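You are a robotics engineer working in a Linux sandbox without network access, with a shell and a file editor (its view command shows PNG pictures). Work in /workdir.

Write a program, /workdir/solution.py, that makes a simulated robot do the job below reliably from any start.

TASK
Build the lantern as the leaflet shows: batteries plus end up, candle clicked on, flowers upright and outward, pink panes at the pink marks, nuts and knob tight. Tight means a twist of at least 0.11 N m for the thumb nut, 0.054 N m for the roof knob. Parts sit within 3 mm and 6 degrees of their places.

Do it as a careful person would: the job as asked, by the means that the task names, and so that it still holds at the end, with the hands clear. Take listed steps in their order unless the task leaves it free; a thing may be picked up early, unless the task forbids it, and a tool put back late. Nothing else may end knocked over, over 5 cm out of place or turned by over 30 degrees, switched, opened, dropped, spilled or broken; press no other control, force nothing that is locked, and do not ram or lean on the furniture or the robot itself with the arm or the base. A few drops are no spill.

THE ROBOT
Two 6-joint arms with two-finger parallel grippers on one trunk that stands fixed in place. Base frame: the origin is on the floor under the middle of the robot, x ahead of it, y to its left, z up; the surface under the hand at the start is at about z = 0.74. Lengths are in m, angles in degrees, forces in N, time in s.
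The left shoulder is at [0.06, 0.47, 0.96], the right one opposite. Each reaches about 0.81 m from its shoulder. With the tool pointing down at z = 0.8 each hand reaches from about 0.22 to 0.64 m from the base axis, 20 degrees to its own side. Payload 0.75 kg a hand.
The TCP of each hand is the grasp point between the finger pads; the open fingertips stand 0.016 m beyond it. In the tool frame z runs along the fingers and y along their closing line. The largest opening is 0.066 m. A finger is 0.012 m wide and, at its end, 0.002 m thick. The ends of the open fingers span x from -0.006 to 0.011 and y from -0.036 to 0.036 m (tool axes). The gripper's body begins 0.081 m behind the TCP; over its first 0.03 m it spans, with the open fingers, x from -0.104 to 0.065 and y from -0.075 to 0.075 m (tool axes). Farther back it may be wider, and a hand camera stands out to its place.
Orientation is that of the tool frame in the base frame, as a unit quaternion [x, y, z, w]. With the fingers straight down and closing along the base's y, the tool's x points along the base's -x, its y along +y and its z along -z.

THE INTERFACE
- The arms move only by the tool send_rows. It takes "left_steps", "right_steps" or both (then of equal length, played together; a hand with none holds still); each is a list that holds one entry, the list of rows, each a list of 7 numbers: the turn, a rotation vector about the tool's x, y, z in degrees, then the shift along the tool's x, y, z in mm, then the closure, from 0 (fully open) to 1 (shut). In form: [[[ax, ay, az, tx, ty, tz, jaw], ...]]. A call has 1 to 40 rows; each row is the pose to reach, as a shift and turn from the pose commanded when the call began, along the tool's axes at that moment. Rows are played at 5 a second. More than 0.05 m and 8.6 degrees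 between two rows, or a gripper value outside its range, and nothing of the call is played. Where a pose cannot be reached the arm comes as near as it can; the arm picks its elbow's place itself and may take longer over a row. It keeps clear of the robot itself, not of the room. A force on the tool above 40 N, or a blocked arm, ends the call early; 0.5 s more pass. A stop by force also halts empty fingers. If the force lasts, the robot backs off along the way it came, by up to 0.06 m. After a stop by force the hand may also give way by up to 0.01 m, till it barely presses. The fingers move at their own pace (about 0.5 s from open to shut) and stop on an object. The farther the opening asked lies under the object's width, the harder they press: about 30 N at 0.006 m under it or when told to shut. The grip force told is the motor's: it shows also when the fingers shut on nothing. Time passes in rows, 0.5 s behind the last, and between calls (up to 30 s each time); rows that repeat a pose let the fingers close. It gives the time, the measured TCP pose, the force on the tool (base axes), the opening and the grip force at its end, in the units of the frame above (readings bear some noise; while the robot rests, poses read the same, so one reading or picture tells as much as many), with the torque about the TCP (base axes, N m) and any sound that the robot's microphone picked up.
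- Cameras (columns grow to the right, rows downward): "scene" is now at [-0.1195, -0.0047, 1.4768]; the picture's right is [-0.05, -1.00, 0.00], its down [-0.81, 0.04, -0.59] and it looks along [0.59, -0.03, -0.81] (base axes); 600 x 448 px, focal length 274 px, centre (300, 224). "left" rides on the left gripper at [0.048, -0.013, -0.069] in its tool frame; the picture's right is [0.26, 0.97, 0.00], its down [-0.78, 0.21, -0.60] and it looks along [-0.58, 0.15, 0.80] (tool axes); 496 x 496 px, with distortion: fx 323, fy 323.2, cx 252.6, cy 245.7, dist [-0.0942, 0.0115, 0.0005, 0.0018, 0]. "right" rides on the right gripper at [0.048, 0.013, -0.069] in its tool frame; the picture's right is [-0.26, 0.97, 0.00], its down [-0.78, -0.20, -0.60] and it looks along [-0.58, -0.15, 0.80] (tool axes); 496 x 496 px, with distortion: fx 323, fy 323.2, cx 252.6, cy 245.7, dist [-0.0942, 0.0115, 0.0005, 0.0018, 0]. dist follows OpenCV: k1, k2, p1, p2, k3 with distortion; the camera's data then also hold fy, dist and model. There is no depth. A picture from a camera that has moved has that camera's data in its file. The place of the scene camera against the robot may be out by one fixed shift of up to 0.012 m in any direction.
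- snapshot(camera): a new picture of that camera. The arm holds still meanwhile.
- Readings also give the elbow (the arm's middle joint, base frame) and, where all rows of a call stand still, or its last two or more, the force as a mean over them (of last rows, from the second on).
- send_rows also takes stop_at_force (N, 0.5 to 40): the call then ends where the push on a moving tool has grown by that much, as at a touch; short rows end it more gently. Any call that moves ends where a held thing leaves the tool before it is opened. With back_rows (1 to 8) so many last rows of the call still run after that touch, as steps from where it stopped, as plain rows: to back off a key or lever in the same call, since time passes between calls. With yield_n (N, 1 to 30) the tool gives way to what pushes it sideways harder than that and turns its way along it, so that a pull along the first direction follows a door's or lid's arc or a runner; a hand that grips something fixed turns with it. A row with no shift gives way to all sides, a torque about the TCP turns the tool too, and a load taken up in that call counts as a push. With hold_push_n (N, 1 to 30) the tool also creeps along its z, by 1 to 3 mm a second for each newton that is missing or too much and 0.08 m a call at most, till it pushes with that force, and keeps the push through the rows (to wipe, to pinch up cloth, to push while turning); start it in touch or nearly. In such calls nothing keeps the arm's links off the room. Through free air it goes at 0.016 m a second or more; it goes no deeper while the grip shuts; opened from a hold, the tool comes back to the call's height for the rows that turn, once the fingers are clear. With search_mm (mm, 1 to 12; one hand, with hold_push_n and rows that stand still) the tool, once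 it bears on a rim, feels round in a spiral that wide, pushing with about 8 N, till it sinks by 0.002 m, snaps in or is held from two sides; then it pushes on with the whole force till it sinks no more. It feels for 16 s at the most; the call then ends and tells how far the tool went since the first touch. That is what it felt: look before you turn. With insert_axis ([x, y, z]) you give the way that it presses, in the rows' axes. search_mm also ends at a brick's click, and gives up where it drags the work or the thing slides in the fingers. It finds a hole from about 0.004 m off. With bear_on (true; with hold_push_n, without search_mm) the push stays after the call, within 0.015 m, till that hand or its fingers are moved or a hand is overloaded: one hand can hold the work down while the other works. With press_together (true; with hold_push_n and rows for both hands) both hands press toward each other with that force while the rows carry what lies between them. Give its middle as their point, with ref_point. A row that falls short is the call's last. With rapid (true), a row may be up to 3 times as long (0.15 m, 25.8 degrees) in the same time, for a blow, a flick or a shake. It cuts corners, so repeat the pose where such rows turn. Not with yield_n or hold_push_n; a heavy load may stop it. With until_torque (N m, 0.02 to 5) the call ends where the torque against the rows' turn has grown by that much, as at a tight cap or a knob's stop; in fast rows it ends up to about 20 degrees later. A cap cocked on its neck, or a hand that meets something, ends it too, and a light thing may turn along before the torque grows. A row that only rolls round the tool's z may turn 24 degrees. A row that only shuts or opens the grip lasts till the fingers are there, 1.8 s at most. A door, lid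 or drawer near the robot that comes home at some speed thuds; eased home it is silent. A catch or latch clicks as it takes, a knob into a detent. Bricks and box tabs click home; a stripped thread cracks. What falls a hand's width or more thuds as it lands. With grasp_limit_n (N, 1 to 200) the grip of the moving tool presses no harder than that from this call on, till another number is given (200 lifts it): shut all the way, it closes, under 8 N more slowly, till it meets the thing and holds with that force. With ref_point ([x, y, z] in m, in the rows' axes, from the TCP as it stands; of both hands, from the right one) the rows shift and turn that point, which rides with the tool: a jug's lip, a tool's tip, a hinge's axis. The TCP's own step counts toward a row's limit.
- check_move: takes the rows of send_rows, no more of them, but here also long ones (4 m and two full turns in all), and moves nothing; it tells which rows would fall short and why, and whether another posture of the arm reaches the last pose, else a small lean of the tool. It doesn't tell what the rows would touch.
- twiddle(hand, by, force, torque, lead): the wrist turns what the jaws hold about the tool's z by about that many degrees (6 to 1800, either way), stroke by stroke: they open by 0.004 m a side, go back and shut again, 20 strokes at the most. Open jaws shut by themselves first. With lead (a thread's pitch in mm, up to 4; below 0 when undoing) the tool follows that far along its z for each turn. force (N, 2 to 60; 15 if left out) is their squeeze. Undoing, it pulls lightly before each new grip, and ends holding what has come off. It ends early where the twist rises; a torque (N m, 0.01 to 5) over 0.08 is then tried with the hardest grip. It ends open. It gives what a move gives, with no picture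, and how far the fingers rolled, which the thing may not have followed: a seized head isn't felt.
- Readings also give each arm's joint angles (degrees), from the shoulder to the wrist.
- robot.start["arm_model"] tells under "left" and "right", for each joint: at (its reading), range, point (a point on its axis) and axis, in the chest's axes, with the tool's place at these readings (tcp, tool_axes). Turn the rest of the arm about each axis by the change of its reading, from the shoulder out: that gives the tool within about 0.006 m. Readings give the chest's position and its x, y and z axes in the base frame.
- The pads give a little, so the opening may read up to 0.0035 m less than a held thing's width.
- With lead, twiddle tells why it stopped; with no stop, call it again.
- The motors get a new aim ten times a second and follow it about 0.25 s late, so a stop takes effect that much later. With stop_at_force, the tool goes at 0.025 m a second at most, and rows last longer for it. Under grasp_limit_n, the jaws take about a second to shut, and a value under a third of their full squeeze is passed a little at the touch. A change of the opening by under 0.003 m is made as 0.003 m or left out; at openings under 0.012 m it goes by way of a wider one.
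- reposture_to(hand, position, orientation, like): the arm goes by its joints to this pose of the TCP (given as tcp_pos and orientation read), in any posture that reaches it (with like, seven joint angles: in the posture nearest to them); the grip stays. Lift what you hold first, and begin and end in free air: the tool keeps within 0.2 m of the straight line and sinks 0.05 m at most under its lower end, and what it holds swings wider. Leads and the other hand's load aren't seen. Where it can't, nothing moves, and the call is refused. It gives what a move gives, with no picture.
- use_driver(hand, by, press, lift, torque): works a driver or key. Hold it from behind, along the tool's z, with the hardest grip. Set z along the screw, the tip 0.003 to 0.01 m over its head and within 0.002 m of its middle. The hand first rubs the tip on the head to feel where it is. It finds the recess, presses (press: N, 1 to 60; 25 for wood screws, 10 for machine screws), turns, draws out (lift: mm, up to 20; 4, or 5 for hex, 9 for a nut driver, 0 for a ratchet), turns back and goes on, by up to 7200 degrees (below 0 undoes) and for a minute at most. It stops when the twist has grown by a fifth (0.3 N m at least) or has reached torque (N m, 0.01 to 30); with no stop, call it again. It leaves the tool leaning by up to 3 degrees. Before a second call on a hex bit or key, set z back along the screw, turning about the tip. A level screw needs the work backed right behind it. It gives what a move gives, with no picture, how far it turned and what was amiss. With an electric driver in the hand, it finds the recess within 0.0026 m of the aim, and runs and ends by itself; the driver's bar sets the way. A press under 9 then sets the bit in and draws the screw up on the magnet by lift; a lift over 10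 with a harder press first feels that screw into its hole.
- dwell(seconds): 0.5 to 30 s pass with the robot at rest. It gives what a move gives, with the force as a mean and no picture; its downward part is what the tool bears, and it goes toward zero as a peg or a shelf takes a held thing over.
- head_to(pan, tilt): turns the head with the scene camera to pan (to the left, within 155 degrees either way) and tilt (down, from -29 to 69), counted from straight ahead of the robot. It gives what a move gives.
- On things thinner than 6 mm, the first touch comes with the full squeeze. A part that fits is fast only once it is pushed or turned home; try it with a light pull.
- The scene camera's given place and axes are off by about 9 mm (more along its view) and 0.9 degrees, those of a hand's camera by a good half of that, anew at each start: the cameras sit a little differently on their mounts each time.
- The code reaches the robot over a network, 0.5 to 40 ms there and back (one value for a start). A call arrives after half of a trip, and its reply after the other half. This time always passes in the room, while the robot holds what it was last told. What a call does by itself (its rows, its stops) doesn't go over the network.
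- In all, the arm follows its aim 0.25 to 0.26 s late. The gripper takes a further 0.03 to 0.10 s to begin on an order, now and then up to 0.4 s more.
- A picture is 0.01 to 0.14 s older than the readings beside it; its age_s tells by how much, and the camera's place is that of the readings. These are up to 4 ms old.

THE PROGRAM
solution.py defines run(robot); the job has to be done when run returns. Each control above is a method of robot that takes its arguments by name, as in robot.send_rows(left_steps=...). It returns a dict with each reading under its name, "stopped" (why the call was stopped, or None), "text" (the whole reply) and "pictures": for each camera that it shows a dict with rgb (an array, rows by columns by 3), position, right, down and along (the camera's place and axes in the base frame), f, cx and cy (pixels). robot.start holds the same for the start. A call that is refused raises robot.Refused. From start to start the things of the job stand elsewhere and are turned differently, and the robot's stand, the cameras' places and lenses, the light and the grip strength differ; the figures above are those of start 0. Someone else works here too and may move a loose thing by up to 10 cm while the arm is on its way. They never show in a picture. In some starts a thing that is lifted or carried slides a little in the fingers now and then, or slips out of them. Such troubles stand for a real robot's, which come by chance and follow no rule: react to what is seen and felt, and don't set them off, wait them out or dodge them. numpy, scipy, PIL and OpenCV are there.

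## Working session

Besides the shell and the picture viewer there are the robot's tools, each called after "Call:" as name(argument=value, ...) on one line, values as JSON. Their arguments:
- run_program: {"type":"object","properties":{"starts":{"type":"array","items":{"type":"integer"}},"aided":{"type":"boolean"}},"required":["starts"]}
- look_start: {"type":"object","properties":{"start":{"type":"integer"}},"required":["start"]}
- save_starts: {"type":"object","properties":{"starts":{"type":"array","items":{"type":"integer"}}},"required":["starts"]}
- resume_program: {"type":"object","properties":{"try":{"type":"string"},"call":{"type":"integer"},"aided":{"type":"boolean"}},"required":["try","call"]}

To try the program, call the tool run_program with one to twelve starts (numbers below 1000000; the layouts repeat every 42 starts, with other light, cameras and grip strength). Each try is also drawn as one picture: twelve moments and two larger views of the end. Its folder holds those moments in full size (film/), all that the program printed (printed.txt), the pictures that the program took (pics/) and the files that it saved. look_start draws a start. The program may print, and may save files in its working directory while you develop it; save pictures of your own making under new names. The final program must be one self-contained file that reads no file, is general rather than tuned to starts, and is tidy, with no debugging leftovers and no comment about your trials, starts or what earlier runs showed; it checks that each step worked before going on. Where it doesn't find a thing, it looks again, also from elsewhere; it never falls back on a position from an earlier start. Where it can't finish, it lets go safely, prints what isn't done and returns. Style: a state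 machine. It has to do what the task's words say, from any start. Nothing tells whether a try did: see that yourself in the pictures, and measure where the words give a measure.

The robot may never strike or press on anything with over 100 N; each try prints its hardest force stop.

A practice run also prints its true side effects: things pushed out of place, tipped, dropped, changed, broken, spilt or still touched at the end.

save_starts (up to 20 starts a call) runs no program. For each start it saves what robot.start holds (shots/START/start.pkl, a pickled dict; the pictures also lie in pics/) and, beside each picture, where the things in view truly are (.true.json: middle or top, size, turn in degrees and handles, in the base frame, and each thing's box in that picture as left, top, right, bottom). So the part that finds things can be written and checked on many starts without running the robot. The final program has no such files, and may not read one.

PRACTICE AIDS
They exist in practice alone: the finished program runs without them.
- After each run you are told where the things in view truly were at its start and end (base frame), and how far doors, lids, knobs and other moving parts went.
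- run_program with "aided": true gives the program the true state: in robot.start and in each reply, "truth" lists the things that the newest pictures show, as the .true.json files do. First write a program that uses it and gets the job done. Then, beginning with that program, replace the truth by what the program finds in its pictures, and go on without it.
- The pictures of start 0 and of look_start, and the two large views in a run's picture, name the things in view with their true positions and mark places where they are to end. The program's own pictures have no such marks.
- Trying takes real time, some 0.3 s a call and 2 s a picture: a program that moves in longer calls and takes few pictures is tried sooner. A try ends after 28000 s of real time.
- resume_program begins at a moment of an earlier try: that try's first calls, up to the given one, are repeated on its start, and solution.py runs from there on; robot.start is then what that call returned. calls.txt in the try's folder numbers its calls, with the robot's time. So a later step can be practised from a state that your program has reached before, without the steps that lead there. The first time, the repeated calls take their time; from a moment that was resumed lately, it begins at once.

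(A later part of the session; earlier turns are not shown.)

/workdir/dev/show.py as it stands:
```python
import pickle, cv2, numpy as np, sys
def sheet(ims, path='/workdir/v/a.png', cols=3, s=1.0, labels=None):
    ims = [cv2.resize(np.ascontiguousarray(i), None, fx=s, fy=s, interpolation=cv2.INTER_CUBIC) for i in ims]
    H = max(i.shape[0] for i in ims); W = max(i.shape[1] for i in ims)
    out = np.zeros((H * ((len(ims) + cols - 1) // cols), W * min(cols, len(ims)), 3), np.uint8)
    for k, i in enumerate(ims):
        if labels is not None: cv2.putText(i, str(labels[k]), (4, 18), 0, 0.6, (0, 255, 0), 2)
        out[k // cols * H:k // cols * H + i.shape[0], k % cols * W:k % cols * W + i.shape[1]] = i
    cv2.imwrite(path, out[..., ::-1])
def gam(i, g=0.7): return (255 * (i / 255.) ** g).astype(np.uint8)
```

```bash
cd /workdir/src; cat s70_skills.py
```

```text
from s60_plan import *


# ---------------------------------------------------------------- handling parts

def swept(arm, opening, tools):
    """The room that an arm needs along some poses of its tool, as things."""
    forearms = arm.cal.forearm(arm.cal.joints(np.array(tools)[::2]))
    return [(gripper_shape(arm.hand, opening), T) for T in tools] + [(FOREARM_SHAPE, T) for T in forearms]


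class Skills:
    """Picking, passing on and putting down parts, each checked by the readings and the cameras."""

    def __init__(self, cell, eyes, planner):
        self.cell, self.eyes, self.planner = cell, eyes, planner

    def approach(self, stance, tool):
        """Brings the open hand from where it waits round the part."""
        arm, near = stance.arm, shifted(tool, 14 * stance.way)
        arm.way_out = stance.opening, 45 * stance.way
        if arm.glide(near, 6.0, free=True):
            raise Trouble("the hand was stopped on its way to a part")
        tool_aim = shifted(tool, arm.settle(near, PAD, 1.5, 3.0, 2) * 0.5)
        arm.glide(tool_aim, 3.0)
        for _ in range(3):
            miss = arm.miss(tool, PAD)
            if length(miss) < 2:
                break
            tool_aim = shifted(tool_aim, -0.7 * np.clip(miss, -4, 4))
            arm.glide(tool_aim, 3.0)
        note("  approach miss", arm.miss(tool, PAD))

    def grasp(self, part, stance, T):
        """Shuts the hand on a part that is at T."""
        arm = stance.arm
        arm.shut()
        note("  gap", arm.gap, "of", stance.width)
        if not -5 < arm.gap - stance.width < 2 or arm.gap < 0.3:
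            raise Trouble(f"missed the {part.kind.name}")
        grip, nominal = inverse(arm.tool) @ T, inverse(stance.tool) @ stance.part_pose
        pinch = apply(inverse(nominal), PAD)
        R = turn_onto(grip[:3, :3] @ nominal[1, :3], np.array([0, 1.0, 0])) @ grip[:3, :3]
        arm.held, arm.width, arm.grip = part, stance.width, pose(apply(grip, pinch) * (1, 0, 1) - R @ pinch, R)
        arm.way_out = stance.opening, 32 * UP

    def withdraw(self, arm):
        """Takes a hand out of a tight place, opened first unless it holds a part."""
        if arm.way_out:
            (opening, shift), arm.way_out = arm.way_out, None
            if not arm.held:
                arm.open_to(opening)
            arm.glide(shifted(arm.cal.tool(arm.aim), shift), 5.5, free=True, partly=True)

    def feel(self, arm, pictures=()):
        """Finds how the held part sits in the fingers, by the hand's own camera and any other pictures; returns all these."""
        pictures = [self.eyes.look(arm), *[p for p in pictures if p]]
        prior = arm.tool @ arm.grip
        J = lever(prior[:3, 3] - apply(arm.tool, PAD)) @ turned(arm.tool[:3, :3])
        best = None
        for slide, swing, keep in ((2, 4, 3), (6, 12, 8)):
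            if not best or min([best.share, *best.shares]) < 0.48:
                match = self.eyes.measure(arm.held, pictures, prior, J @ spread((slide, 0.6, slide), (1.5, swing, 1.5)) @ J.T, keep)
                best = match if not best or match.share > best.share + 0.04 else best
        note("  in hand", best.shares, show(np.linalg.solve(J, offset(best.pose, prior))), "wide" * (best is match and slide > 2), [{k[0]: v and int(100 * v) for k, v in p.shares.items()} for p in pictures], show(offset(self.cell.base.pose, np.eye(4)))[[0, 1, 5]])
        if best.share > 0.35:
            arm.grip = inverse(arm.tool) @ best.pose
        return pictures

    def pick(self, part, stance, lift, trusted):
        """Takes a part and lifts it straight up; unless its place is trusted, the hand's camera must see it there first."""
        arm, cell = stance.arm, self.cell
        arm.open_to(stance.opening)
        cell.go(arm, arm.cal.joints(shifted(stance.tool, 45 * stance.way)))
        match = self.eyes.measure(part, [self.eyes.look(arm)], part.pose, spread((1.5, 1.5, 0.5), (1, 1, 1.5)))
        note("  before grasp", match.share, match.count, show(offset(match.pose, part.pose)))
        if match.share < 0.35 and not trusted:
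            return False
        moved = match.pose @ inverse(part.pose) if match.share > 0.45 else np.eye(4)
        part.pose = moved @ part.pose
        self.approach(stance, moved @ stance.tool)
        self.grasp(part, stance, moved @ stance.part_pose)
        arm.way_out = stance.opening, lift * UP
        self.withdraw(arm)
        self.feel(arm)
        return True

    def hand_over(self, part, q, stance):
        cell, taker = self.cell, stance.arm
        giver = taker.partner
        cell.park(taker)
        cell.go(giver, q)
        grip = inverse(stance.part_pose) @ stance.tool
        taker.open_to(stance.opening)
        cell.go(taker, taker.cal.joints(giver.tool @ giver.grip @ grip @ pose((0, 0, -50))))
        self.feel(giver, [self.eyes.look(taker)])
        self.approach(stance, giver.tool @ giver.grip @ grip)
        self.grasp(part, stance, giver.tool @ giver.grip)
        giver.held, giver.way_out, taker.way_out = None, (giver.width + 12, -50 * giver.tool[:3, 2]), None
        self.withdraw(giver)
        self.feel(taker, [self.eyes.look(giver)])

    def set_down(self, stance):
        """Stands the held part on a free place."""
        arm, T = stance.arm, stance.part_pose
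        self.cell.go(arm, arm.cal.joints(shifted(stance.tool, 30 * UP)))
        self.feel(arm)
        arm.way_out = stance.opening, 32 * UP
        self.align(arm, T, np.zeros(3), [6])
        arm.glide(shifted(T, -4 * UP) @ inverse(arm.grip), 2.0)
        self.release(stance).pose = T

    def present(self, goal, stance, above):
        """Brings the held part over its seat and the other camera beside it; returns that camera's picture, or None."""
        cell, arm = self.cell, stance.arm
        top = goal.drop + goal.rise
        cell.go(arm, arm.cal.joints(above(top)))
        mouth = goal.pose[:3, 3] + goal.depth * UP
        marks = apply(shifted(goal.pose, goal.depth * UP), np.vstack([goal.kind.foot, goal.kind.foot + 14 * UP]))
        if goal.parent.kind is not STAND:
            marks = np.vstack([marks, self.eyes.base_marks()])
        way = [above(h) for h in np.linspace(top, goal.drop - 4, 4)]
        way.append(shifted(way[-1], 45 * stance.way))
        postures, reserved = arm.cal.joints(np.array(way)), swept(arm, stance.opening, way)
        side = self.eyes.watch(arm.partner, mouth - 0.2 * (mouth[2] - 60) * UP, marks, 30,
                               [(mouth - arm.cal.camera(arm.q)[:3, 3]) * (1, 1, 0)], [arm.held], reserved=reserved)
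        if side and arm.reaches(postures):
            return side
        cell.park(arm.partner)
        return None

    def seek(self, arm, target, point, aside, sunk=3.0, weights=np.diag([1, 1, 0])):
        """Lowers a point of the held part into the mouth that it has reached at target(0), dragging it over the rim if need be."""
        for drag in range(4):
            arm.glide(shifted(target(aside), -(sunk + 3) * UP) @ inverse(arm.grip), 1.0 if drag else 2.0)
            miss = apply(arm.tool @ arm.grip, point) - apply(target(0 * aside), point)
            note("  entered", miss)
            if miss[2] < -sunk:
                return aside
            miss = weights @ miss
            aside = aside - unit(miss) * (length(miss) + 1.0 + 0.4 * drag)
        return None

    def align(self, arm, T, point, heights):
        """Comes down over the pose T by stages, centring a point of the held part; returns the correction needed."""
        aside = np.zeros(3)
        for h in heights:
            tool = shifted(T, h * UP) @ inverse(arm.grip)
            arm.glide(shifted(tool, 0.5 * aside), 3.0, free=not aside.any())
            aside = arm.settle(tool, apply(arm.grip, point), 0.8 if h == heights[-1] else 1.3, 3.0, correction=0.5 * aside) * (1, 1, 0)
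            note("  hover miss", arm.miss(tool, apply(arm.grip, point)), aside)
        return aside

    def enter(self, arm, goal, mouth):
        aside = self.align(arm, mouth, np.zeros(3), [4])
        return self.seek(arm, lambda d: shifted(mouth, d), np.zeros(3), aside, min(3.0, goal.depth / 2, goal.depth - goal.drop)) is not None

    def enter_grooves(self, arm, mouth, side, span):
        """A pane goes in with one corner first, is pushed to the bottom of that groove, and then gets the other corner in."""
        first, second = np.array([0, -side * span / 2, 0]), np.array([0, side * span / 2, 0])
        normal, along = mouth[:3, 0], side * mouth[:3, 1]
        weights = np.outer(normal, normal) + 0.3 * np.outer(along, along)
        leaning = shifted(mouth @ about(first, rot_x(side * 6 * DEG)), 1.5 * along)
        aside = self.align(arm, leaning, first, [16, 4])
        aside = self.seek(arm, lambda d: shifted(leaning, d), first, aside, 3.0, weights)
        if aside is None:
            return False
        arm.glide(shifted(leaning, aside - 4 * along - 6 * UP) @ inverse(arm.grip), 1.5)
        level = shifted(mouth @ about(second, rot_x(side * 2 * DEG)), aside - 2 * along)

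        def swung(d):
            return shifted(level @ about(first, rot_z(-side * (d @ normal) / span)), (d @ along) * along)

        return self.seek(arm, swung, second, np.zeros(3), 3.0, weights) is not None

    def enter_thread(self, arm, goal, mouth, cameras):
        """The knob hardly sinks as it catches its thread, but from then on the roof comes along when it is lifted a little."""
        self.enter(arm, goal, mouth)
        arm.relax()
        roof, down, start = goal.parent, arm.cal.tool(arm.aim), arm.tool[2, 3]

        def height():
            return self.eyes.measure(roof, [self.eyes.look(a) for a in cameras], roof.pose, spread((1, 1, 2.5), 1.5)).pose[2, 3]

        before = height()
        for rise in np.arange(2, 12, 1.5):
            if arm.tool[2, 3] - start < 2.2:
                arm.glide(shifted(down, rise * UP), 1.5)
        note("  lift test", arm.tool[2, 3] - start, height() - before)
        caught = height() - before > 1.0
        arm.glide(shifted(down, -3 * UP), 1.5)
        return caught

    def lower(self, arm, above, start, end):
        """Takes the held part down its seat by stages; returns whether it came to the end without sticking."""
        miss = np.zeros(3)
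        for h in np.linspace(start, end - 4, int((start - end + 4) / 18) + 2)[1:] if start > end - 4 else ():
            arm.glide(above(h), 5.0)
            miss = arm.miss(above(max(h, end)), arm.grip[:3, 3])
            note("  down", h, miss)
            if miss[2] > 6:
                return False
        return True

    def place(self, part, goal, stance):
        """Brings the held part into its seat, as deep as the fingers may go."""
        eyes, arm = self.eyes, stance.arm
        variant = inverse(shifted(goal.pose, goal.drop * UP)) @ stance.part_pose

        def above(h):
            return shifted(goal.pose @ variant, h * UP) @ inverse(arm.grip)

        side = self.present(goal, stance, above)
        for attempt in range(4):
            pictures = self.feel(arm, [side])
            if goal.parent.kind is STAND:
                goal.parent.pose = eyes.measure(goal.parent, pictures, goal.parent.pose, spread((1.2, 1.2, 0.5), 0.3)).pose
                note("  stand", show(offset(goal.parent.pose, np.eye(4))))
            arm.way_out = stance.opening, (goal.rise + 6) * UP
            mouth = above(goal.depth) @ arm.grip
            if goal.kind is KNOB:
                entered = self.enter_thread(arm, goal, mouth, [arm.partner, arm] if side else [arm])
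            elif goal.kind in PANES:
                entered = self.enter_grooves(arm, mouth, (-1) ** attempt, 70 if goal.parent.kind is STAND else 87)
            else:
                entered = self.enter(arm, goal, mouth)
            eyes.disturb(1.0)
            if entered and goal.kind in PANES:
                arm.glide(above(goal.depth - 14), 2.0)
                self.feel(arm, [side and eyes.look(arm.partner)])
                entered = apply(arm.tool @ arm.grip, goal.kind.foot)[:, 2].max() < mouth[2, 3] - 4
            if entered and self.lower(arm, above, goal.depth - 6, goal.drop):
                break
            arm.glide(above(goal.drop + goal.rise - 2), 4.0)
            arm.way_out = None
            side = side and eyes.look(arm.partner)
        else:
            raise Trouble(f"the {part.kind.name} does not go in")
        eyes.disturb()

    def click(self, arm):
        """Presses the held part straight down, harder and harder, until it is heard to snap home."""
        arm.heard = ""
        point, q = (arm.tool @ arm.grip)[:3, 3], arm.q.copy()
        arm.aim = q
        for force in (8, 14, 20, 25, 30, 35, 40):
            arm.play([q] * 2, strain=arm.strain(point, force))
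            note("  press", force, (arm.tool @ arm.grip)[:3, 3] - point, arm.force)
            if "snap" in arm.heard:
                break
        self.eyes.disturb(3.0)
        return "snap" in arm.heard

    def release(self, stance):
        """Lets go of the held part where it is, and returns it."""
        arm, part = stance.arm, stance.arm.held
        arm.relax()
        part.pose, arm.held, arm.way_out = arm.tool @ arm.grip, None, (stance.opening, 45 * stance.way)
        self.withdraw(arm)
        return part

    def gauge(self, part, goal, arms):
        """Finds a nut or knob on its thread; returns how high it stands over its seat."""
        self.eyes.disturb(1.5)
        pictures = [self.eyes.look(arm) for arm in arms]
        prior = pose(np.r_[goal.pose[:2, 3], part.pose[2, 3]])
        match = self.eyes.measure(part, pictures, prior, spread((1.0, 1.0, 1.5), 1))
        if match.share < 0.3:
            raise Trouble(f"the {part.kind.name} is not to be seen on its thread")
        part.pose = pose(match.pose[:3, 3])
        return part.pose[2, 3] - goal.pose[2, 3]

    def swing(self, arm, postures, press=0.0):
        """Turns the hand through postures, pressing down with a force."""
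        if arm.play(postures, strain=arm.strain(apply(arm.tool, PAD), press)):
            raise Trouble("the turning hand was stopped")

    def regrip(self, stroke, centre, start, end, force):
        """Swings the open hand back from one share of the stroke to another and grips with the force."""
        arm = stroke.arm
        arm.open_to(stroke.width + 11)
        self.swing(arm, stroke.postures(centre + 0.5 * UP, start, end))
        if force:
            arm.shut(force)
            if abs(arm.gap - stroke.width) > 4:
                raise Trouble("the turning hand missed its grip")

    def run_down(self, part, goal, stroke, cameras):
        """Turns a nut or knob with a light grip until it is just over its seat; long strokes on a seated one would drag the lantern."""
        arm, heights = stroke.arm, [self.gauge(part, goal, cameras)]
        while heights[-1] > 0.6 and (len(heights) < 3 or heights[-3] - heights[-1] > 0.15):
            strokes = min(300 * DEG, (heights[-1] - 0.3) / THREAD_PITCH * 2 * np.pi) / stroke.angle
            count, home = int(strokes + 0.8) or 1, -self.cell.base.pose[:3, 3]
            start = max(0.0, 1 - strokes / count)
            for _ in range(count):
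                self.regrip(stroke, part.pose[:3, 3], 1, start, 12)
                self.swing(arm, stroke.postures(part.pose[:3, 3] + 0.5 * UP + 0.1 * home / max(1, length(home) / 8), start, 1, 1.5))
            arm.open_to(stroke.width + 11)
            heights.append(self.gauge(part, goal, cameras))
            note("  height", heights[-1], part.pose[:2, 3] - goal.pose[:2, 3], show(offset(self.cell.base.pose, np.eye(4)))[[0, 1, 5]])
        if heights[-1] > 1.5:
            raise Trouble(f"the {part.kind.name} does not run down its thread")

    def twists(self, stroke, centre, shares, press=0.0):
        """Turns on step by step; returns the twist after each, as the mean of what the last joint and the whole arm feel."""
        arm, found = stroke.arm, []
        for start, end in zip(shares, shares[1:]):
            if not found or found[-1] < 0.4:
                self.swing(arm, stroke.postures(centre, start, end)[1:], press)
                about_axis = arm.torque + np.cross(arm.tool[:3, 3] - centre, arm.force) / 1000
                found.append((arm.torque @ arm.tool[:3, 2] / arm.tool[2, 2] + about_axis[2]) / 2)
        if press:
            self.swing(arm, [arm.aim])
        return np.array(found), shares[len(found)]

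    def tighten(self, part, goal, stroke, cameras):
        """Turns with the hardest grip, in small steps, until the twist has been well over what is needed.

        The roof lies loose in the frame, so the knob is pressed down to keep the roof from turning along.
        """
        needed, press = (0.054, 13.0) if part.kind is KNOB else (0.11, 0.0)
        arm, peaks = stroke.arm, []
        shares = 0.5 + np.arange(-5, 6) * min(0.1, 4.4 * DEG / stroke.angle)
        self.regrip(stroke, part.pose[:3, 3], 1, shares[0], 0)
        idle, share = self.twists(stroke, part.pose[:3, 3], shares[::2])
        while len(peaks) < 12 and not (len(peaks) > 1 and min(peaks[-2:]) > needed + 0.03):
            self.regrip(stroke, part.pose[:3, 3], share, shares[0], 200)
            twists, share = self.twists(stroke, part.pose[:3, 3], shares, press)
            twists = np.r_[0, twists - np.median(idle)]
            peaks.append(np.minimum(twists[1:], twists[:-1]).max())
            arm.open_to(stroke.width + 11)
            height = self.gauge(part, goal, cameras)
            note("  twist", twists, "idle", idle, "height", height, show(offset(self.cell.base.pose, np.eye(4)))[[0, 1, 5]])
        if max(peaks) < needed or height > 1.5:
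            raise Trouble(f"the {part.kind.name} does not get tight")

    def screw(self, part, goal):
        """Runs a nut or knob down its thread and tightens it, while the other hand's camera watches."""
        cell = self.cell
        strokes = [stroke for arm in cell.arms for stroke in self.planner.strokes(arm, part, goal.pose[:3, 3])[:1]]
        if not strokes:
            raise Trouble(f"found no way to turn the {part.kind.name}")
        stroke = min(strokes, key=lambda stroke: stroke.cost)
        arm, centre = stroke.arm, part.pose[:3, 3]
        note("  stroke", arm.hand, stroke.first / DEG, stroke.angle / DEG, angle_between(stroke.grip[:3, 2], -UP) / DEG)
        tool = stroke.tools(centre)[-1]
        arm.open_to(stroke.width + 11)
        cell.go(arm, arm.cal.joints(shifted(tool, 14 * UP - 12 * tool[:3, 2])))
        marks = np.vstack([apply(part.pose, ring(0, 0, 6, 11, 8)), self.eyes.base_marks()])
        side = self.eyes.watch(arm.partner, centre - 30 * UP, marks, 15, seen_through=[part], reserved=swept(arm, 40, stroke.tools(centre)[::2]))
        if not side or not arm.reaches(stroke.postures(centre, 1, 0)):
            cell.park(arm.partner)
            side = None
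        cameras = [arm.partner, arm] if side else [arm]
        self.gauge(part, goal, cameras)
        arm.way_out = stroke.width + 11, 26 * UP
        arm.glide(stroke.tools(part.pose[:3, 3])[-1], 3.0, free=True)
        self.run_down(part, goal, stroke, cameras)
        self.tighten(part, goal, stroke, cameras)
        self.withdraw(arm)
```

```bash
cd /workdir/src; cat s80_job.py; cat ../dev/harness.py
```

```text
from s70_skills import *


# ---------------------------------------------------------------- the job, as a state machine

def leaflet_steps(cell):
    """The goals in the leaflet's order; of like parts, those farthest from the robot come first."""
    base, (holder,), (frame,), (roof,) = cell.base, cell.loose(HOLDER), cell.loose(FRAME), cell.loose(ROOF)
    sides = [pose(R=rot_z(k * np.pi / 2)) @ pose((-50, 0, DECK)) for k in range(4)]
    return ([Goal(HOLDER, base, pose((0, 0, POCKET)), 6)]
            + [Goal(BATTERY, holder, pose((0, y, 9.4)), 36.4, drops=(24,)) for y in (-BORE, BORE)]
            + [Goal(CANDLE, holder, pose((0, 0, 9.3)), 36.5, hover=26)]
            + [Goal(POST, base, pose((x, y, POCKET)), ROD_TOP - POCKET) for x, y in RODS]
            + [Goal(PANES[k % 2], base, sides[k], 114, drops=(24, 36, 48), hover=24) for k in (2, 1, 3, 0)]
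            + [Goal(FRAME, base, pose((0, 0, POCKET + 120)), 17)]
            + [Goal(NUT, base, pose((x, y, POCKET + 126)), 11.2, drops=(7,), play=11) for x, y in RODS]
            + [Goal(ROOF, frame, pose((0, 0, 0.4)), 5.6)]
            + [Goal(KNOB, roof, pose((0, 0, 46.4)), 7.6, drops=(6.4,), play=11)])


class Builder:
    """Each state is a method that does one step, checks it, and returns the next state; a Trouble leads to recover."""

    def __init__(self, robot):
        self.cell = Cell(robot)
        self.eyes, self.planner = Eyes(self.cell), Planner(self.cell)
        self.finder, self.skills = Finder(self.cell, self.eyes), Skills(self.cell, self.eyes, self.planner)
        self.goals = leaflet_steps(self.cell)
        self.part = self.move = self.last_seen = None
        self.pictures, self.passed_over = [], []
        self.troubles = self.regrips = 0
        self.ready = self.trusted = False

    def run(self, state):
        while state:
            note(f"[{self.cell.robot.n}]", state.__name__, self.part.kind.name if self.part else "")
            try:
                state = state()
            except Exception as trouble:
                if not isinstance(trouble, Trouble): import traceback; traceback.print_exc(file=sys.stdout)
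                self.troubles += 1
                print(f"Trouble: {trouble}")
                state = None if state == self.give_up else self.recover if self.troubles < 10 else self.give_up
        print("Not done: " + ", ".join(goal.kind.name for goal in self.goals) if self.goals else "The lantern is built.")

    @property
    def goal(self):
        return self.goals[0]

    def locate_kit(self):
        """With the arms out of the way, the scene camera shows where the kit and the leaflet are."""
        cell = self.cell
        for arm in cell.arms:
            arm.repose(cell.rest_posture(arm))
        for pan, tilt in ((0, 48), (-12, 55), (12, 42), (0, 62)):
            cell.arms[0].call("head_to", pan=pan, tilt=tilt)
            picture = cell.snapshot("scene")
            kit, found = find_kit(picture)
            if found:
                cell.lay_out(kit, find_leaflet(picture))
                return self.calibrate
        print("The kit is not to be seen.")
        return self.give_up

    def calibrate(self):
        """Each hand's camera looks at the base from several sides, which tells where that arm truly is."""
        cell, eyes, target = self.cell, self.eyes, np.array([-30, 0, 30.0])
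        cell.expect_anything(True)
        for arm in cell.arms:
            cell.park(arm.partner)
            lines = []
            for elevation in (70, 50, 40, 60, 75, 45, 65):
                picture = eyes.looks[arm.hand] < 3 and eyes.watch(arm, target, eyes.base_marks(), elevation, lines[-2:], distances=(280, 320))
                if picture:
                    note("  cal", arm.hand, {k: v and int(100 * v) for k, v in picture.shares.items()})
                    lines.append(target - picture.camera[:3, 3])
                    self.pictures += [picture.cut()] if eyes.looks[arm.hand] else []
            if eyes.looks[arm.hand] < 3:
                raise Trouble(f"the {arm.hand} camera does not make out the base")
        self.ready = True
        return self.search

    def search(self):
        """Looks for all parts whose place is unknown."""
        cell = self.cell
        self.finish()
        cell.expect_anything(True)
        self.finder.search(cell.lost(), self.last_seen, self.pictures)
        cell.expect_anything(False)
        self.pictures, self.last_seen = [], None
        return self.choose

    def candidates(self):
        """The parts that would do for the next goal and whose place is known."""
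        return [part for part in self.cell.loose(self.goal.kind) if part.pose is not None and self.goal.part in (None, part)]

    def choose(self):
        """Picks out the part for the next goal: the easiest to take, unless that one has given trouble."""
        if not self.goals:
            return self.finish
        parts = self.candidates()
        if not parts:
            raise Trouble(f"found no {self.goal.kind.name}")
        self.part = min(parts, key=lambda part: 4 * self.passed_over.count(part) + self.planner.effort(part)) if parts[1:] else parts[0]
        return self.plan if self.cell.holder(self.part) else self.inspect

    def inspect(self):
        before = self.part.middle
        pictures = self.finder.inspect(self.part)
        if self.part.pose is None:
            self.pictures, self.last_seen = pictures, before
            raise Trouble(f"the {self.part.kind.name} is not where it was")
        self.trusted = self.trusted and length(self.part.middle - before) < 2.5
        return self.plan

    def plan(self):
        """Decides on the next move, or on errands that must come first."""
        part, goal = self.part, self.goal
        self.regrips += 1
        if self.regrips > 12:
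            self.regrips = 0
            raise Trouble(f"gets no fit grip on the {part.kind.name}")
        if isinstance(goal, Errand):
            name, self.move = self.planner.errand_step(goal)
            return getattr(self, name)
        if part.kind in (HOLDER, BATTERY, CANDLE) and not self.cell.holder(part) and goal.detours < 3:
            self.goals[:0] = self.planner.errands(part)
            if self.goal is not goal:
                note("  errands", [errand.kind.name for errand in self.goals[:self.goals.index(goal)]])
                goal.detours += 1
                return self.choose
        name, self.move = self.planner.first_step(part, goal, self.lift())
        note("  chain", self.planner.chain[0], self.planner.chain[1][0], self.move.arm.hand if name != "hand_over" else "", goal.drop)
        return getattr(self, name)

    def over_seat(self, point, within):
        return isinstance(self.goal, Goal) and length((point - self.goal.pose[:3, 3])[:2]) < within

    def lift(self):
        """How far the part has to rise to be free; one that is stuck in its seat has farther to go."""
        point = self.part.pose[:3, 3]
        return max(30.0, self.goal.pose[2, 3] + self.goal.depth + 10 - point[2]) if self.over_seat(point, 10) else 30.0

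    def pick(self):
        self.trusted = not self.skills.pick(self.part, self.move, self.lift() + 2, self.trusted)
        return self.inspect if self.trusted else self.plan

    def hand_over(self):
        self.skills.hand_over(self.part, *self.move)
        return self.plan

    def set_down(self):
        self.skills.set_down(self.move)
        if isinstance(self.goal, Errand):
            self.goal.done = True
        return self.inspect

    def place(self):
        self.goal.failed.append(self.move.tool)
        self.skills.place(self.part, self.goal, self.move)
        if self.part.kind is CANDLE and not self.skills.click(self.move.arm):
            raise Trouble("the candle does not click on")
        self.skills.release(self.move)
        return self.verify

    def verify(self):
        """Checks that the part is in its seat, or on its thread."""
        part, goal = self.part, self.goal
        threaded = part.kind in (NUT, KNOB)
        part.pose = self.finder.check_seat(part, goal, 6.0 * threaded)
        if part.pose is None:
            self.last_seen = goal.pose[:3, 3]
            raise Trouble(f"the {part.kind.name} is not in its place")
        miss = offset(part.pose, goal.pose)
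        note("  seated", show(miss), "base", show(offset(self.cell.base.pose, np.eye(4)))[[0, 1, 5]])
        if length(miss[:2]) > 2.6 or miss[2] > (8.5 if threaded else 2.8) or length(miss[3:]) > (12 if threaded else 5) * DEG:
            raise Trouble(f"the {part.kind.name} is not seated")
        part.pose, part.built = nudged(goal.pose, miss * (1, 1, threaded, 0, 0, 1)), goal.parent.kind is not STAND
        return self.screw if threaded else self.advance

    def screw(self):
        self.skills.screw(self.part, self.goal)
        return self.advance

    def advance(self):
        self.goals.pop(0)
        self.part, self.passed_over, self.troubles, self.regrips = None, [], 0, 0
        return self.choose

    def recover(self):
        """Frees the hands, and goes on from what they hold and what is known."""
        cell, part, fell_in = self.cell, self.part, False
        for arm in cell.arms:
            if arm.held and arm.empty:
                self.last_seen = apply(arm.tool @ arm.grip, arm.held.kind.middle)
                fell_in = self.over_seat(self.last_seen, 25)
                arm.held.pose = None
                arm.held = None
            if arm.way_out:
                arm.relax()
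                self.skills.withdraw(arm)
        if not self.ready:
            return self.calibrate if len(cell.fixed) > 2 else self.locate_kit
        if not self.goals:
            return self.finish
        if cell.holder(part):
            self.skills.feel(cell.holder(part))
            return self.plan
        if part and part.built:
            part.built = False
            return self.verify
        self.passed_over.append(part)
        tried = isinstance(self.goal, Goal) and self.goal.failed
        if part and part.pose is None and (fell_in or (tried and self.troubles % 3 == 2)):
            return self.verify
        return self.search if self.last_seen is not None or not self.candidates() else self.choose

    def give_up(self):
        """Puts down what is held, if there is a safe place for it, and clears the hands."""
        for arm in self.cell.arms:
            if arm.held and arm.empty:
                arm.held = None
            self.skills.withdraw(arm)
        for arm in self.cell.arms:
            if arm.held:
                self.skills.set_down(self.planner.put_away(arm))
        return self.finish

    def finish(self):
        for arm in sorted(self.cell.arms, key=lambda arm: -self.cell.room(arm, arm.q[None], 100.0)[0]):
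            self.cell.park(arm)


def run(robot):
    builder = Builder(robot)
    builder.run(builder.locate_kit)
import sys; sys.path.insert(0,'/workdir/src')
from s80_job import *
import pickle,time
np.set_printoptions(precision=2,suppress=True,linewidth=200)
KINDS={'battery holder':HOLDER,'battery':BATTERY,'corner post':POST,'pink flower pane':PANES[0],'blue flower pane':PANES[1],'top frame':FRAME,'lantern roof':ROOF,'candle':CANDLE,'thumb nut':NUT,'roof knob':KNOB}
def kit_of(truth):
    fr=[t for t in truth if t['name']=='top frame'][0]['centre']; return np.array([fr[0]*1e3+90,fr[1]*1e3-300,751.])
def true_pose(t,kit):
    R=rot_z(t['yaw']*DEG+np.pi/2)
    if t['tilt']>60: R=R@rot_y(np.pi/2)
    return pose(np.array(t['centre'])*1e3-kit-R[:,2]*t['size'][2]*500,R)
def P(t,kit): return Part(KINDS[t['name']],true_pose(t,kit))
from show import sheet,gam
def overlay(p,C,group,hide=(),s=2,col=(255,0,0),im=None,g=0.65,rad=12):
    if im is None: im=cv2.resize(gam(p.rgb,g),None,fx=s,fy=s,interpolation=cv2.INTER_CUBIC)
    for shape,T in group:
        Pts,D=Fit([(p,C,list(hide))],[(shape,np.eye(4))]).visible(T,3000)[0]
        for u in p.project(apply(inverse(C)@T,Pts)): cv2.circle(im,tuple(np.int32((u*s+(s-1)/2)*16)),rad,col,-1,16,4)
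    return im
import json
def shot(n):
    st=pickle.load(open(f'/workdir/shots/{n}/start.pkl','rb')); T={}
    for c in('scene','left','right'):
        for t in json.load(open(f'/workdir/shots/{n}/pics/000_{c}.true.json'))['things']: T[t['name'],tuple(t['centre'])]=t
    return st,list(T.values())
class Rb: pass
class Proxy:
    """Counts and logs the calls."""
    def __init__(s,robot,n=0): s.r,s.n,s.start,s.Refused,s.truth,s.log=robot,n,robot.start,robot.Refused,{},[]
    def __getattr__(s,name):
        f=getattr(s.r,name)
        def g(**k):
            r=f(**k); s.n+=1
            if r.get('truth'): s.truth=r['truth']
            if name=='check_move':
                if 'short' in r['text']: print('   ?? call',s.n,r['text'][:10],r['text'][r['text'].find('(row'):][:90])
            elif name!='snapshot':
                s.log.append((s.n,name,{a:b for a,b in r.items() if a not in('pictures','truth')},k))
                if r.get('stopped'): print('   !! call',s.n,'stopped:',r['stopped'])
                for l in r['text'].split('\n'):
                    if 'out of reach' in l or 'sound' in l.lower() or 'heard' in l.lower(): print('   !! call',s.n,l)
            return r
        return g
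class Keep(pickle.Pickler):
    def persistent_id(s,o):
        if isinstance(o,Proxy): return 'robot'
        for n,k in KINDS.items():
            if o is k: return 'k'+n
            if o is k.shape: return 's'+n
        if o is BASE: return 'B'
        if o is STAND: return 'T'
        if o is STAND.shape: return 't'
        if o is BASE.shape: return 'b'
        if isinstance(o,dict) and 'pictures' in o and 'text' in o: return 'reply'
def save_state(name,obj):
    with open(name,'wb') as f: Keep(f).dump(obj)
def load_state(name,robot):
    class U(pickle.Unpickler):
        def persistent_load(s,i): return robot if i=='robot' else STAND if i=='T' else STAND.shape if i=='t' else BASE if i=='B' else BASE.shape if i=='b' else {} if i=='reply' else KINDS[i[1:]] if i[0]=='k' else KINDS[i[1:]].shape
    return U(open(name,'rb')).load()
COUNT=[0]
def dump_fit(pictures,T,part,tag,n):
    """Saves crops of the pictures with the fitted outline."""
    ims=[]
    for p in pictures:
        Q=apply(inverse(p.camera),apply(T,part.kind.middle)); uv=p.project(Q); r=min(260,max(35,length(part.shape.skin-part.kind.middle).max()*1.3)*p.focal[0]/max(Q[2],20)); px=400; s=px/(2*r)
        uv=np.clip(uv,min(r,248),max(496-r,248)) if p.size[0]>400 else uv
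        M=np.array([[s,0,px/2-s*uv[0]],[0,s,px/2-s*uv[1]]]); im=cv2.warpAffine(gam(p.rgb,.6),M,(px,px),flags=cv2.INTER_CUBIC)
        Pts,D=Fit([(p,p.camera,p.hands)],[(part.shape,np.eye(4))]).visible(T,500)[0]
        for u in p.project(apply(inverse(p.camera)@T,Pts)): cv2.circle(im,tuple(np.int32((M@[*u,1])*16)),12,(255,0,0),-1,16,4)
        cv2.putText(im,f'c{n} {tag}',(4,16),0,.5,(0,255,0),1); ims.append(im)
    if ims: cv2.imwrite(f'fit{n:04d}_{COUNT[0]:03d}.jpg',np.hstack(ims)[...,::-1]); COUNT[0]+=1
def instrument():
    """Saves the state before every look, and an overlay of every fit."""
    look,measure=Eyes.look,Eyes.measure
    def look2(self,arm,picture=None):
        picture=picture or self.cell.snapshot(arm.hand)
        d=dict(rgb=cv2.imencode('.png',picture.rgb)[1],f=picture.focal[0],fy=picture.focal[1],cx=picture.centre[0],cy=picture.centre[1],dist=picture.dist,position=picture.told[:3,3]/1000,right=picture.told[:3,0],down=picture.told[:3,1],along=picture.told[:3,2])
        save_state(f'look{self.cell.robot.n:04d}{arm.hand[0]}.pkl',(self,arm,d))
        return look(self,arm,picture)
    def measure2(self,part,pictures,*a,**k):
        m=measure(self,part,pictures,*a,**k); dump_fit(pictures,m.pose,part,f'{m.share:.2f}',self.cell.robot.n); return m
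    Eyes.look,Eyes.measure=look2,measure2
    identify=Finder.identify
    def identify2(self,kinds,point,pictures,without=(),hints=()):
        s=identify(self,kinds,point,pictures,without,hints)
        if s: dump_fit([v[0] for v in self.views(point,s.kind.radius,pictures,without)],s.pose,Part(s.kind,s.pose),f'id {s.edges:.2f} {s.colour:.2f}',self.cell.robot.n)
        return s
    Finder.identify=identify2
import glob
def rundir(r): return sorted(glob.glob(f'/workdir/runs/{r}') or glob.glob(f'/workdir/runs/{r}*'))[-1]
def load_look(run,n):
    eyes,arm,d=load_state(glob.glob(f'{rundir(run)}/look{n:04d}?.pkl')[0],None); d['rgb']=cv2.imdecode(d['rgb'],1); return eyes,arm,Picture(d)
def fitdims(make,x,views,T,cov,steps=(.7,.3,.15),slack=(0.3,0)):
    x=np.array(x,float); vs=[(p,p.camera,getattr(p,'hide',[])) for p in views]; T0=T
    def score(x,T):
        m=Fit(vs,[(make(*x),np.eye(4))],slack).refine(T,T0,cov,(2,1.6,1.6)); return m.share,m.pose,m.shares
    T=Fit(vs,[(make(*x),np.eye(4))],slack).solve(T,cov,8).pose
    best,T,sh=score(x,T)
    for st in steps:
        for rep in range(3):
            better=False
            for i in range(len(x)):
                for d in(st,-st,2*st,-2*st):
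                    y=x.copy(); y[i]+=d; s,T2,s2=score(y,T)
                    if s>best+1e-4: best,x,T,sh=s,y,T2,s2; better=True; break
            if not better: break
    print('dims',x.round(2),'share',sh,'pose',T[:3,3],T[:3,2]); return x,T
def crops(views,shape,T,half,px=500,g=.7,mid=(0,0,8),dots=True):
    ims=[]
    for p in views:
        Q=apply(inverse(p.camera),apply(T,mid)); uv=p.project(Q); r=half*p.focal[0]/Q[2]; s=px/2/r
        M=np.array([[s,0,px/2-s*uv[0]],[0,s,px/2-s*uv[1]]]); im=cv2.warpAffine(gam(p.rgb,g),M,(px,px),flags=cv2.INTER_CUBIC)
        Pts,D=Fit([(p,p.camera,getattr(p,'hide',[]))],[(shape,np.eye(4))]).visible(T,3000)[0]
        for u in p.project(apply(inverse(p.camera)@T,Pts)) if dots else (): cv2.circle(im,tuple(np.int32((M@[*u,1])*16)),14,(255,0,0),-1,16,4)
        ims.append(im)
    return ims
SURV=[0,1,2,3,7,11,16,22,27,33,38,41]
def survey(n,run='036'):
    d=pickle.load(open(f'/workdir/runs/{run}_start{n}/survey.pkl','rb')); rb=Rb(); rb.start=d['start']
    cell=Cell(rb); sc=Picture(d['scene']); find_kit(sc); cell.lay_out(d['kit'],find_leaflet(sc)); return d,cell,Eyes(cell)
def set_view(cell,o):
    for a,q,g in zip(cell.arms,o['q'],o['gap']): a.q,a.aim,a.gap=q,q,g
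    data=dict(o['data']); data['rgb']=cv2.imdecode(data['rgb'],1)
    return cell.arms[HANDS.index(o['hand'])],Picture(data)
def surv(n):
    d,cell,eyes,pics=load_state(f'/workdir/v/surv{n}.pkl',None); out=[]
    for o,C,hands,shares,mat in pics:
        arm,p=set_view(cell,o); p.camera,p.hands,p.shares,p.mat=C,hands,shares,mat; out.append(p.cut())
    for a in cell.arms: a.q=a.aim=cell.rest_posture(a)
    kit=kit_of(d['truth']); return d,cell,eyes,out,[P(t,kit) for t in d['truth'] if t['name'] in KINDS]

def dev_run(robot,resume=None,until=None):
    """Runs the builder with logging and a checkpoint at each choose."""
    robot=Proxy(robot,resume[1] if resume else 0); instrument(); t0=time.time()
    b=load_state(f'{rundir(resume[0])}/ck{resume[1]}.pkl',robot) if resume else Builder(robot)
    for name in ('choose','plan','screw','verify','search'):
        def wrapped(self,f=getattr(Builder,name),name=name):
            self.resume_at=name; save_state(f'ck{robot.n}.pkl',self)
            if name=='choose':
                note('  time',int(time.time()-t0),'cpu',int(time.process_time()))
                if until is not None and 19-len(self.goals)>=until: return self.finish
            return f(self)
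        wrapped.__name__=name; setattr(Builder,name,wrapped)
    try: b.run(getattr(b,b.resume_at) if resume else b.locate_kit)
    finally: pickle.dump(robot.log,open('log.pkl','wb'))
    import resource; print('calls',robot.n,'time',int(time.time()-t0),'cpu',int(time.process_time()),'MB',resource.getrusage(0).ru_maxrss//1024,'goals left',len(b.goals))

def solids_overlay(p,C,things,s=2,g=.6,col=(255,0,0)):
    im=cv2.resize(gam(p.rgb,g),None,fx=s,fy=s,interpolation=cv2.INTER_CUBIC)
    for shape,T in things:
        Q=apply(inverse(C)@T,shape.skin); Q=Q[p.inside(Q)]
        for u in p.project(Q): cv2.circle(im,tuple(np.int32((u*s+(s-1)/2)*16)),14,col,-1,16,4)
    return im
def view(run,n,s=1.6):
    eyes,arm,p=load_look(run,n); cell=eyes.cell; p=eyes.look(arm,p)
    return solids_overlay(p,p.camera,[t for a in cell.arms for t in cell.burden(a)[1:]]+[(cell.base.shape,cell.base.pose)],s)
```

```bash
cd /workdir/runs; grep -n -E "stroke|height|screw|Trouble" 043_start83/printed.txt | cut -c1-150 | head -70; ls 043_start83/ck*.pkl | tr '\n' ' ' | sed 's/043_start83\///g'
```

```text
457:[761] screw thumb nut
458:  stroke right 60.0 37.5 40.0
459:  height 5.53 [0.46 0.06] [-0.18  1.22 -0.48]
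460:  height 4.7 [ 0.36 -0.2 ] [ 0.55  2.13 -0.8 ]
461:  height 3.85 [ 0.37 -0.28] [ 0.64  3.04 -0.73]
462:  height 3.0 [0.17 0.6 ] [ 0.63  2.55 -0.95]
463:  height 2.14 [0.74 0.77] [ 0.24  2.52 -1.  ]
464:  height 1.45 [0.42 1.1 ] [ 0.02  2.68 -0.87]
465:  height 0.49 [0.48 1.04] [ 0.51  3.07 -0.8 ]
466:  twist [ 0.    0.01  0.03 -0.01  0.04 -0.07 -0.05 -0.02  0.01 -0.02  0.02] idle [0.01 0.01 0.02 0.01 0.09] height 0.51 [ 0.86  3.67 -1.06]
467:  twist [ 0.    0.   -0.02 -0.   -0.   -0.02  0.04 -0.    0.01  0.02  0.02] idle [0.01 0.01 0.02 0.01 0.09] height 0.35 [ 0.94  3.51 -1.15]
468:  twist [ 0.    0.02 -0.03 -0.01 -0.07 -0.02 -0.07  0.02  0.02 -0.    0.07] idle [0.01 0.01 0.02 0.01 0.09] height 0.22 [ 0.96  3.73 -1.3 ]
469:  twist [ 0.    0.06  0.04 -0.02 -0.01 -0.02 -0.03 -0.05 -0.03 -0.03  0.07] idle [0.01 0.01 0.02 0.01 0.09] height 0.1 [ 1.39  3.57 -1.57]
470:  twist [ 0.   -0.01 -0.02 -0.07 -0.08 -0.05 -0.01 -0.01 -0.05 -0.04  0.06] idle [0.01 0.01 0.02 0.01 0.09] height 0.07 [ 1.48  3.8  -1.5 ]
471:  twist [ 0.    0.01 -0.01  0.04  0.05  0.05  0.04  0.09  0.02  0.07  0.15] idle [0.01 0.01 0.02 0.01 0.09] height -0.03 [ 1.66  3.99 -1.66]
472:  twist [0.   0.05 0.01 0.13 0.12 0.16 0.16 0.23 0.23 0.28 0.24] idle [0.01 0.01 0.02 0.01 0.09] height 0.03 [ 2.    4.26 -1.95]
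473:  twist [0.   0.06 0.06 0.09 0.07 0.   0.08 0.13 0.18 0.2  0.13] idle [0.01 0.01 0.02 0.01 0.09] height -0.11 [ 2.71  3.98 -2.63]
497:[1174] screw thumb nut
498:  stroke right 450.0 112.5 40.0
499:  height 5.49 [-0.55  0.98] [ 3.99  1.37 -3.25]
500:  height 4.36 [-0.51  0.61] [ 4.64 -0.68 -3.36]
501:  height 3.61 [-0.46  0.68] [ 5.26 -2.19 -3.05]
502:  height 2.7 [-0.46  0.6 ] [ 6.16 -5.57 -3.05]
503:  height 1.9 [-0.39  0.62] [ 8.13 -9.49 -2.3 ]
504:  height 0.97 [-0.16  0.71] [  8.82 -12.13  -2.42]
505:  height 0.33 [-0.12  0.57] [ 10.13 -14.53  -1.63]
506:  twist [ 0.    0.02  0.04  0.02 -0.   -0.06 -0.08 -0.06 -0.04  0.11 -0.  ] idle [-0.02 -0.01 -0.01 -0.01  0.  ] height 0.47 [  9.82 -14.71  -1.68
507:  twist [ 0.    0.02  0.07  0.03 -0.   -0.01 -0.02 -0.03  0.04 -0.03  0.07] idle [-0.02 -0.01 -0.01 -0.01  0.  ] height 0.36 [ 10.39 -15.41  -1.34
508:  twist [ 0.    0.05  0.05  0.06  0.   -0.08 -0.04 -0.05 -0.    0.03  0.03] idle [-0.02 -0.01 -0.01 -0.01  0.  ] height 0.25 [ 10.94 -16.1   -0.99
509:  twist [ 0.    0.09  0.06 -0.    0.03  0.05 -0.05  0.07  0.09  0.05  0.06] idle [-0.02 -0.01 -0.01 -0.01  0.  ] height 0.18 [ 11.06 -16.13  -0.99
510:  twist [0.   0.06 0.15 0.09 0.07 0.06 0.02 0.1  0.06 0.07 0.06] idle [-0.02 -0.01 -0.01 -0.01  0.  ] height 0.01 [ 11.11 -16.61  -0.95]
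511:  twist [0.   0.09 0.11 0.08 0.14 0.11 0.06 0.09 0.11 0.18 0.22] idle [-0.02 -0.01 -0.01 -0.01  0.  ] height 0.09 [ 10.97 -17.07  -1.43]
512:  twist [0.   0.05 0.12 0.15 0.16 0.13 0.09 0.09 0.17 0.21 0.22] idle [-0.02 -0.01 -0.01 -0.01  0.  ] height 0.03 [ 11.09 -17.86  -1.85]
543:[1447] screw thumb nut
544:  stroke right 465.0 120.0 40.0
545:  height 5.0 [1.09 1.07] [  0.56 -12.11  -3.43]
546:  height 4.35 [0.97 0.93] [-6.35 -6.85 -4.51]
547:  height 3.62 [1.23 1.16] [-13.44  -1.97  -6.31]
548:  height 2.85 [1.13 1.18] [-23.03   3.34  -9.07]
549:  height 2.45 [0.44 1.16] [-28.69   6.51  -9.62]
550:  height 1.42 [1.18 1.11] [-37.85  11.11 -10.66]
551:  height 0.89 [0.47 1.37] [-45.09  14.51 -10.98]
552:  height 0.52 [0.12 1.47] [-47.52  15.87 -10.31]
553:  twist [ 0.    0.    0.   -0.06 -0.05 -0.07 -0.01 -0.04  0.01  0.06  0.1 ] idle [-0.03 -0.03 -0.    0.04  0.05] height 0.35 [-48.07  16.51 -10.1 
554:  twist [ 0.    0.12  0.04 -0.07  0.1   0.08  0.18  0.19  0.21  0.24  0.23] idle [-0.03 -0.03 -0.    0.04  0.05] height 0.22 [-48.31  16.56 -10.04
555:  twist [0.   0.1  0.04 0.1  0.14 0.17 0.12 0.08 0.04 0.08 0.18] idle [-0.03 -0.03 -0.    0.04  0.05] height 0.29 [-48.4   16.94 -10.07]
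556:  twist [ 0.    0.11 -0.05  0.09  0.17  0.22  0.16  0.12  0.07  0.06  0.12] idle [-0.03 -0.03 -0.    0.04  0.05] height 0.25 [-48.4   16.94  -9.95
557:  twist [0.   0.04 0.05 0.04 0.12 0.26 0.14 0.17 0.14 0.1  0.12] idle [-0.03 -0.03 -0.    0.04  0.05] height 0.3 [-48.35  17.18  -9.98]
558:  twist [ 0.    0.05  0.03 -0.02  0.06  0.25  0.14  0.15  0.16  0.13  0.1 ] idle [-0.03 -0.03 -0.    0.04  0.05] height 0.24 [-48.53  17.09 -10.04
559:  twist [0.   0.15 0.05 0.06 0.03 0.12 0.21 0.16 0.17 0.16 0.08] idle [-0.03 -0.03 -0.    0.04  0.05] height 0.25 [-48.21  17.35 -10.11]
585:[1721] screw thumb nut
586:  stroke right 202.5 150.0 0.0
587:  height 5.48 [-0.41  0.57] [-48.46  17.69  -9.59]
588:  height 4.68 [-0.09  0.91] [-49.04  17.18  -9.44]
589:  height 3.87 [-0.15  0.65] [-49.42  17.    -9.1 ]
590:  height 3.03 [-0.08  0.79] [-50.05  16.62  -8.8 ]
591:  height 2.09 [-0.11  0.54] [-50.63  16.4   -8.44]
592:  height 1.29 [-0.03  0.5 ] [-51.27  15.8   -7.8 ]
593:  height 0.49 [-0.21  0.49] [-51.46  15.75  -7.72]
594:  twist [ 0.    0.05  0.04  0.03  0.03  0.04  0.09  0.02  0.06 -0.01  0.03] idle [ 0.05 -0.01 -0.02  0.02  0.03] height 0.32 [-51.98  14.88  -7.39
595:  twist [ 0.    0.01  0.    0.03 -0.04  0.02  0.02 -0.04  0.02  0.01  0.07] idle [ 0.05 -0.01 -0.02  0.02  0.03] height 0.26 [-52.62  14.45  -6.83
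596:  twist [0.   0.13 0.23 0.23 0.3  0.3  0.29 0.22 0.11 0.06 0.17] idle [ 0.05 -0.01 -0.02  0.02  0.03] height 0.21 [-51.3   12.28  -8.23]
597:  twist [0.   0.11 0.05 0.1  0.15 0.15 0.24 0.3  0.26 0.2  0.19] idle [ 0.05 -0.01 -0.02  0.02  0.03] height 0.1 [-42.43  -1.95 -18.47]
645:[1960] screw roof knob
646:  stroke right 465.0 127.5 30.0
647:  height 5.84 [-0.8 -0.1] [-42.91  -3.35 -18.52]
648:  height 5.16 [-0.64  0.03] [-42.83  -3.26 -18.43]
649:  height 4.57 [-0.59  0.18] [-42.87  -3.19 -18.5 ]
650:  height 3.95 [-0.81 -0.21] [-43.02  -3.41 -18.47]
651:  height 2.98 [-1.15 -0.36] [-42.93  -3.41 -18.53]
ck100.pkl ck109.pkl ck1137.pkl ck1146.pkl ck1158.pkl ck1172.pkl ck1174.pkl ck128.pkl ck130.pkl ck139.pkl ck1393.pkl ck1402.pkl ck1413.pkl ck1445.pkl ck1447.pkl ck145.pkl ck155.pkl ck1680.pkl ck1689.pkl ck1702.pkl ck1719.pkl ck172.pkl ck1721.pkl ck178.pkl ck1869.pkl ck1877.pkl ck188.pkl ck1888.pkl ck1904.pkl ck1906.pkl ck1914.pkl ck1928.pkl ck1958.pkl ck1960.pkl ck203.pkl ck209.pkl ck2128.pkl ck220.pkl ck236.pkl ck238.pkl ck246.pkl ck256.pkl ck27.pkl ck276.pkl ck278.pkl ck286.pkl ck295.pkl ck317.pkl ck319.pkl ck328.pkl ck341.pkl ck363.pkl ck365.pkl ck373.pkl ck383.pkl ck404.pkl ck406.pkl ck415.pkl ck425.pkl ck448.pkl ck458.pkl ck464.pkl ck473.pkl ck487.pkl ck508.pkl ck537.pkl ck548.pkl ck55.pkl ck554.pkl ck565.pkl ck589.pkl ck591.pkl ck600.pkl ck610.pkl ck63.pkl ck637.pkl ck639.pkl ck648.pkl ck658.pkl ck685.pkl ck687.pkl ck695.pkl ck707.pkl ck722.pkl ck724.pkl ck732.pkl ck74.pkl ck743.pkl ck759.pkl ck761.pkl ck90.pkl ck92.pkl 
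```

```bash
cd /workdir/runs; grep -n -E "stroke|height|screw|Trouble" 043_start45/printed.txt | cut -c1-120 | head -50
```

```text
98:Trouble: the candle is not where it was
209:Trouble: the corner post slipped out of the fingers
447:[750] screw thumb nut
448:  stroke left 337.5 45.0 40.0
449:  height 5.3 [0.03 0.64] [ 1.63  3.64 -0.03]
450:  height 4.57 [-0.18  0.7 ] [ 4.39  7.27 -1.67]
451:  height 3.62 [-0.35  0.57] [ 9.49 10.4  -3.3 ]
452:  height 2.87 [-0.41  0.82] [15.17 13.5  -6.53]
453:  height 2.05 [-0.94  0.49] [19.2  17.06 -5.11]
454:  height 1.19 [-0.84  0.26] [23.63 19.98 -4.83]
455:Trouble: the turning hand missed its grip
461:[973] screw thumb nut
462:Trouble: found no way to turn the thumb nut
468:[981] screw thumb nut
469:Trouble: found no way to turn the thumb nut
475:[989] screw thumb nut
476:Trouble: found no way to turn the thumb nut
482:[997] screw thumb nut
483:Trouble: found no way to turn the thumb nut
489:[1005] screw thumb nut
490:Trouble: found no way to turn the thumb nut
496:[1013] screw thumb nut
497:Trouble: found no way to turn the thumb nut
503:[1021] screw thumb nut
504:Trouble: found no way to turn the thumb nut
510:[1029] screw thumb nut
511:Trouble: found no way to turn the thumb nut
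517:[1037] screw thumb nut
518:Trouble: found no way to turn the thumb nut
```

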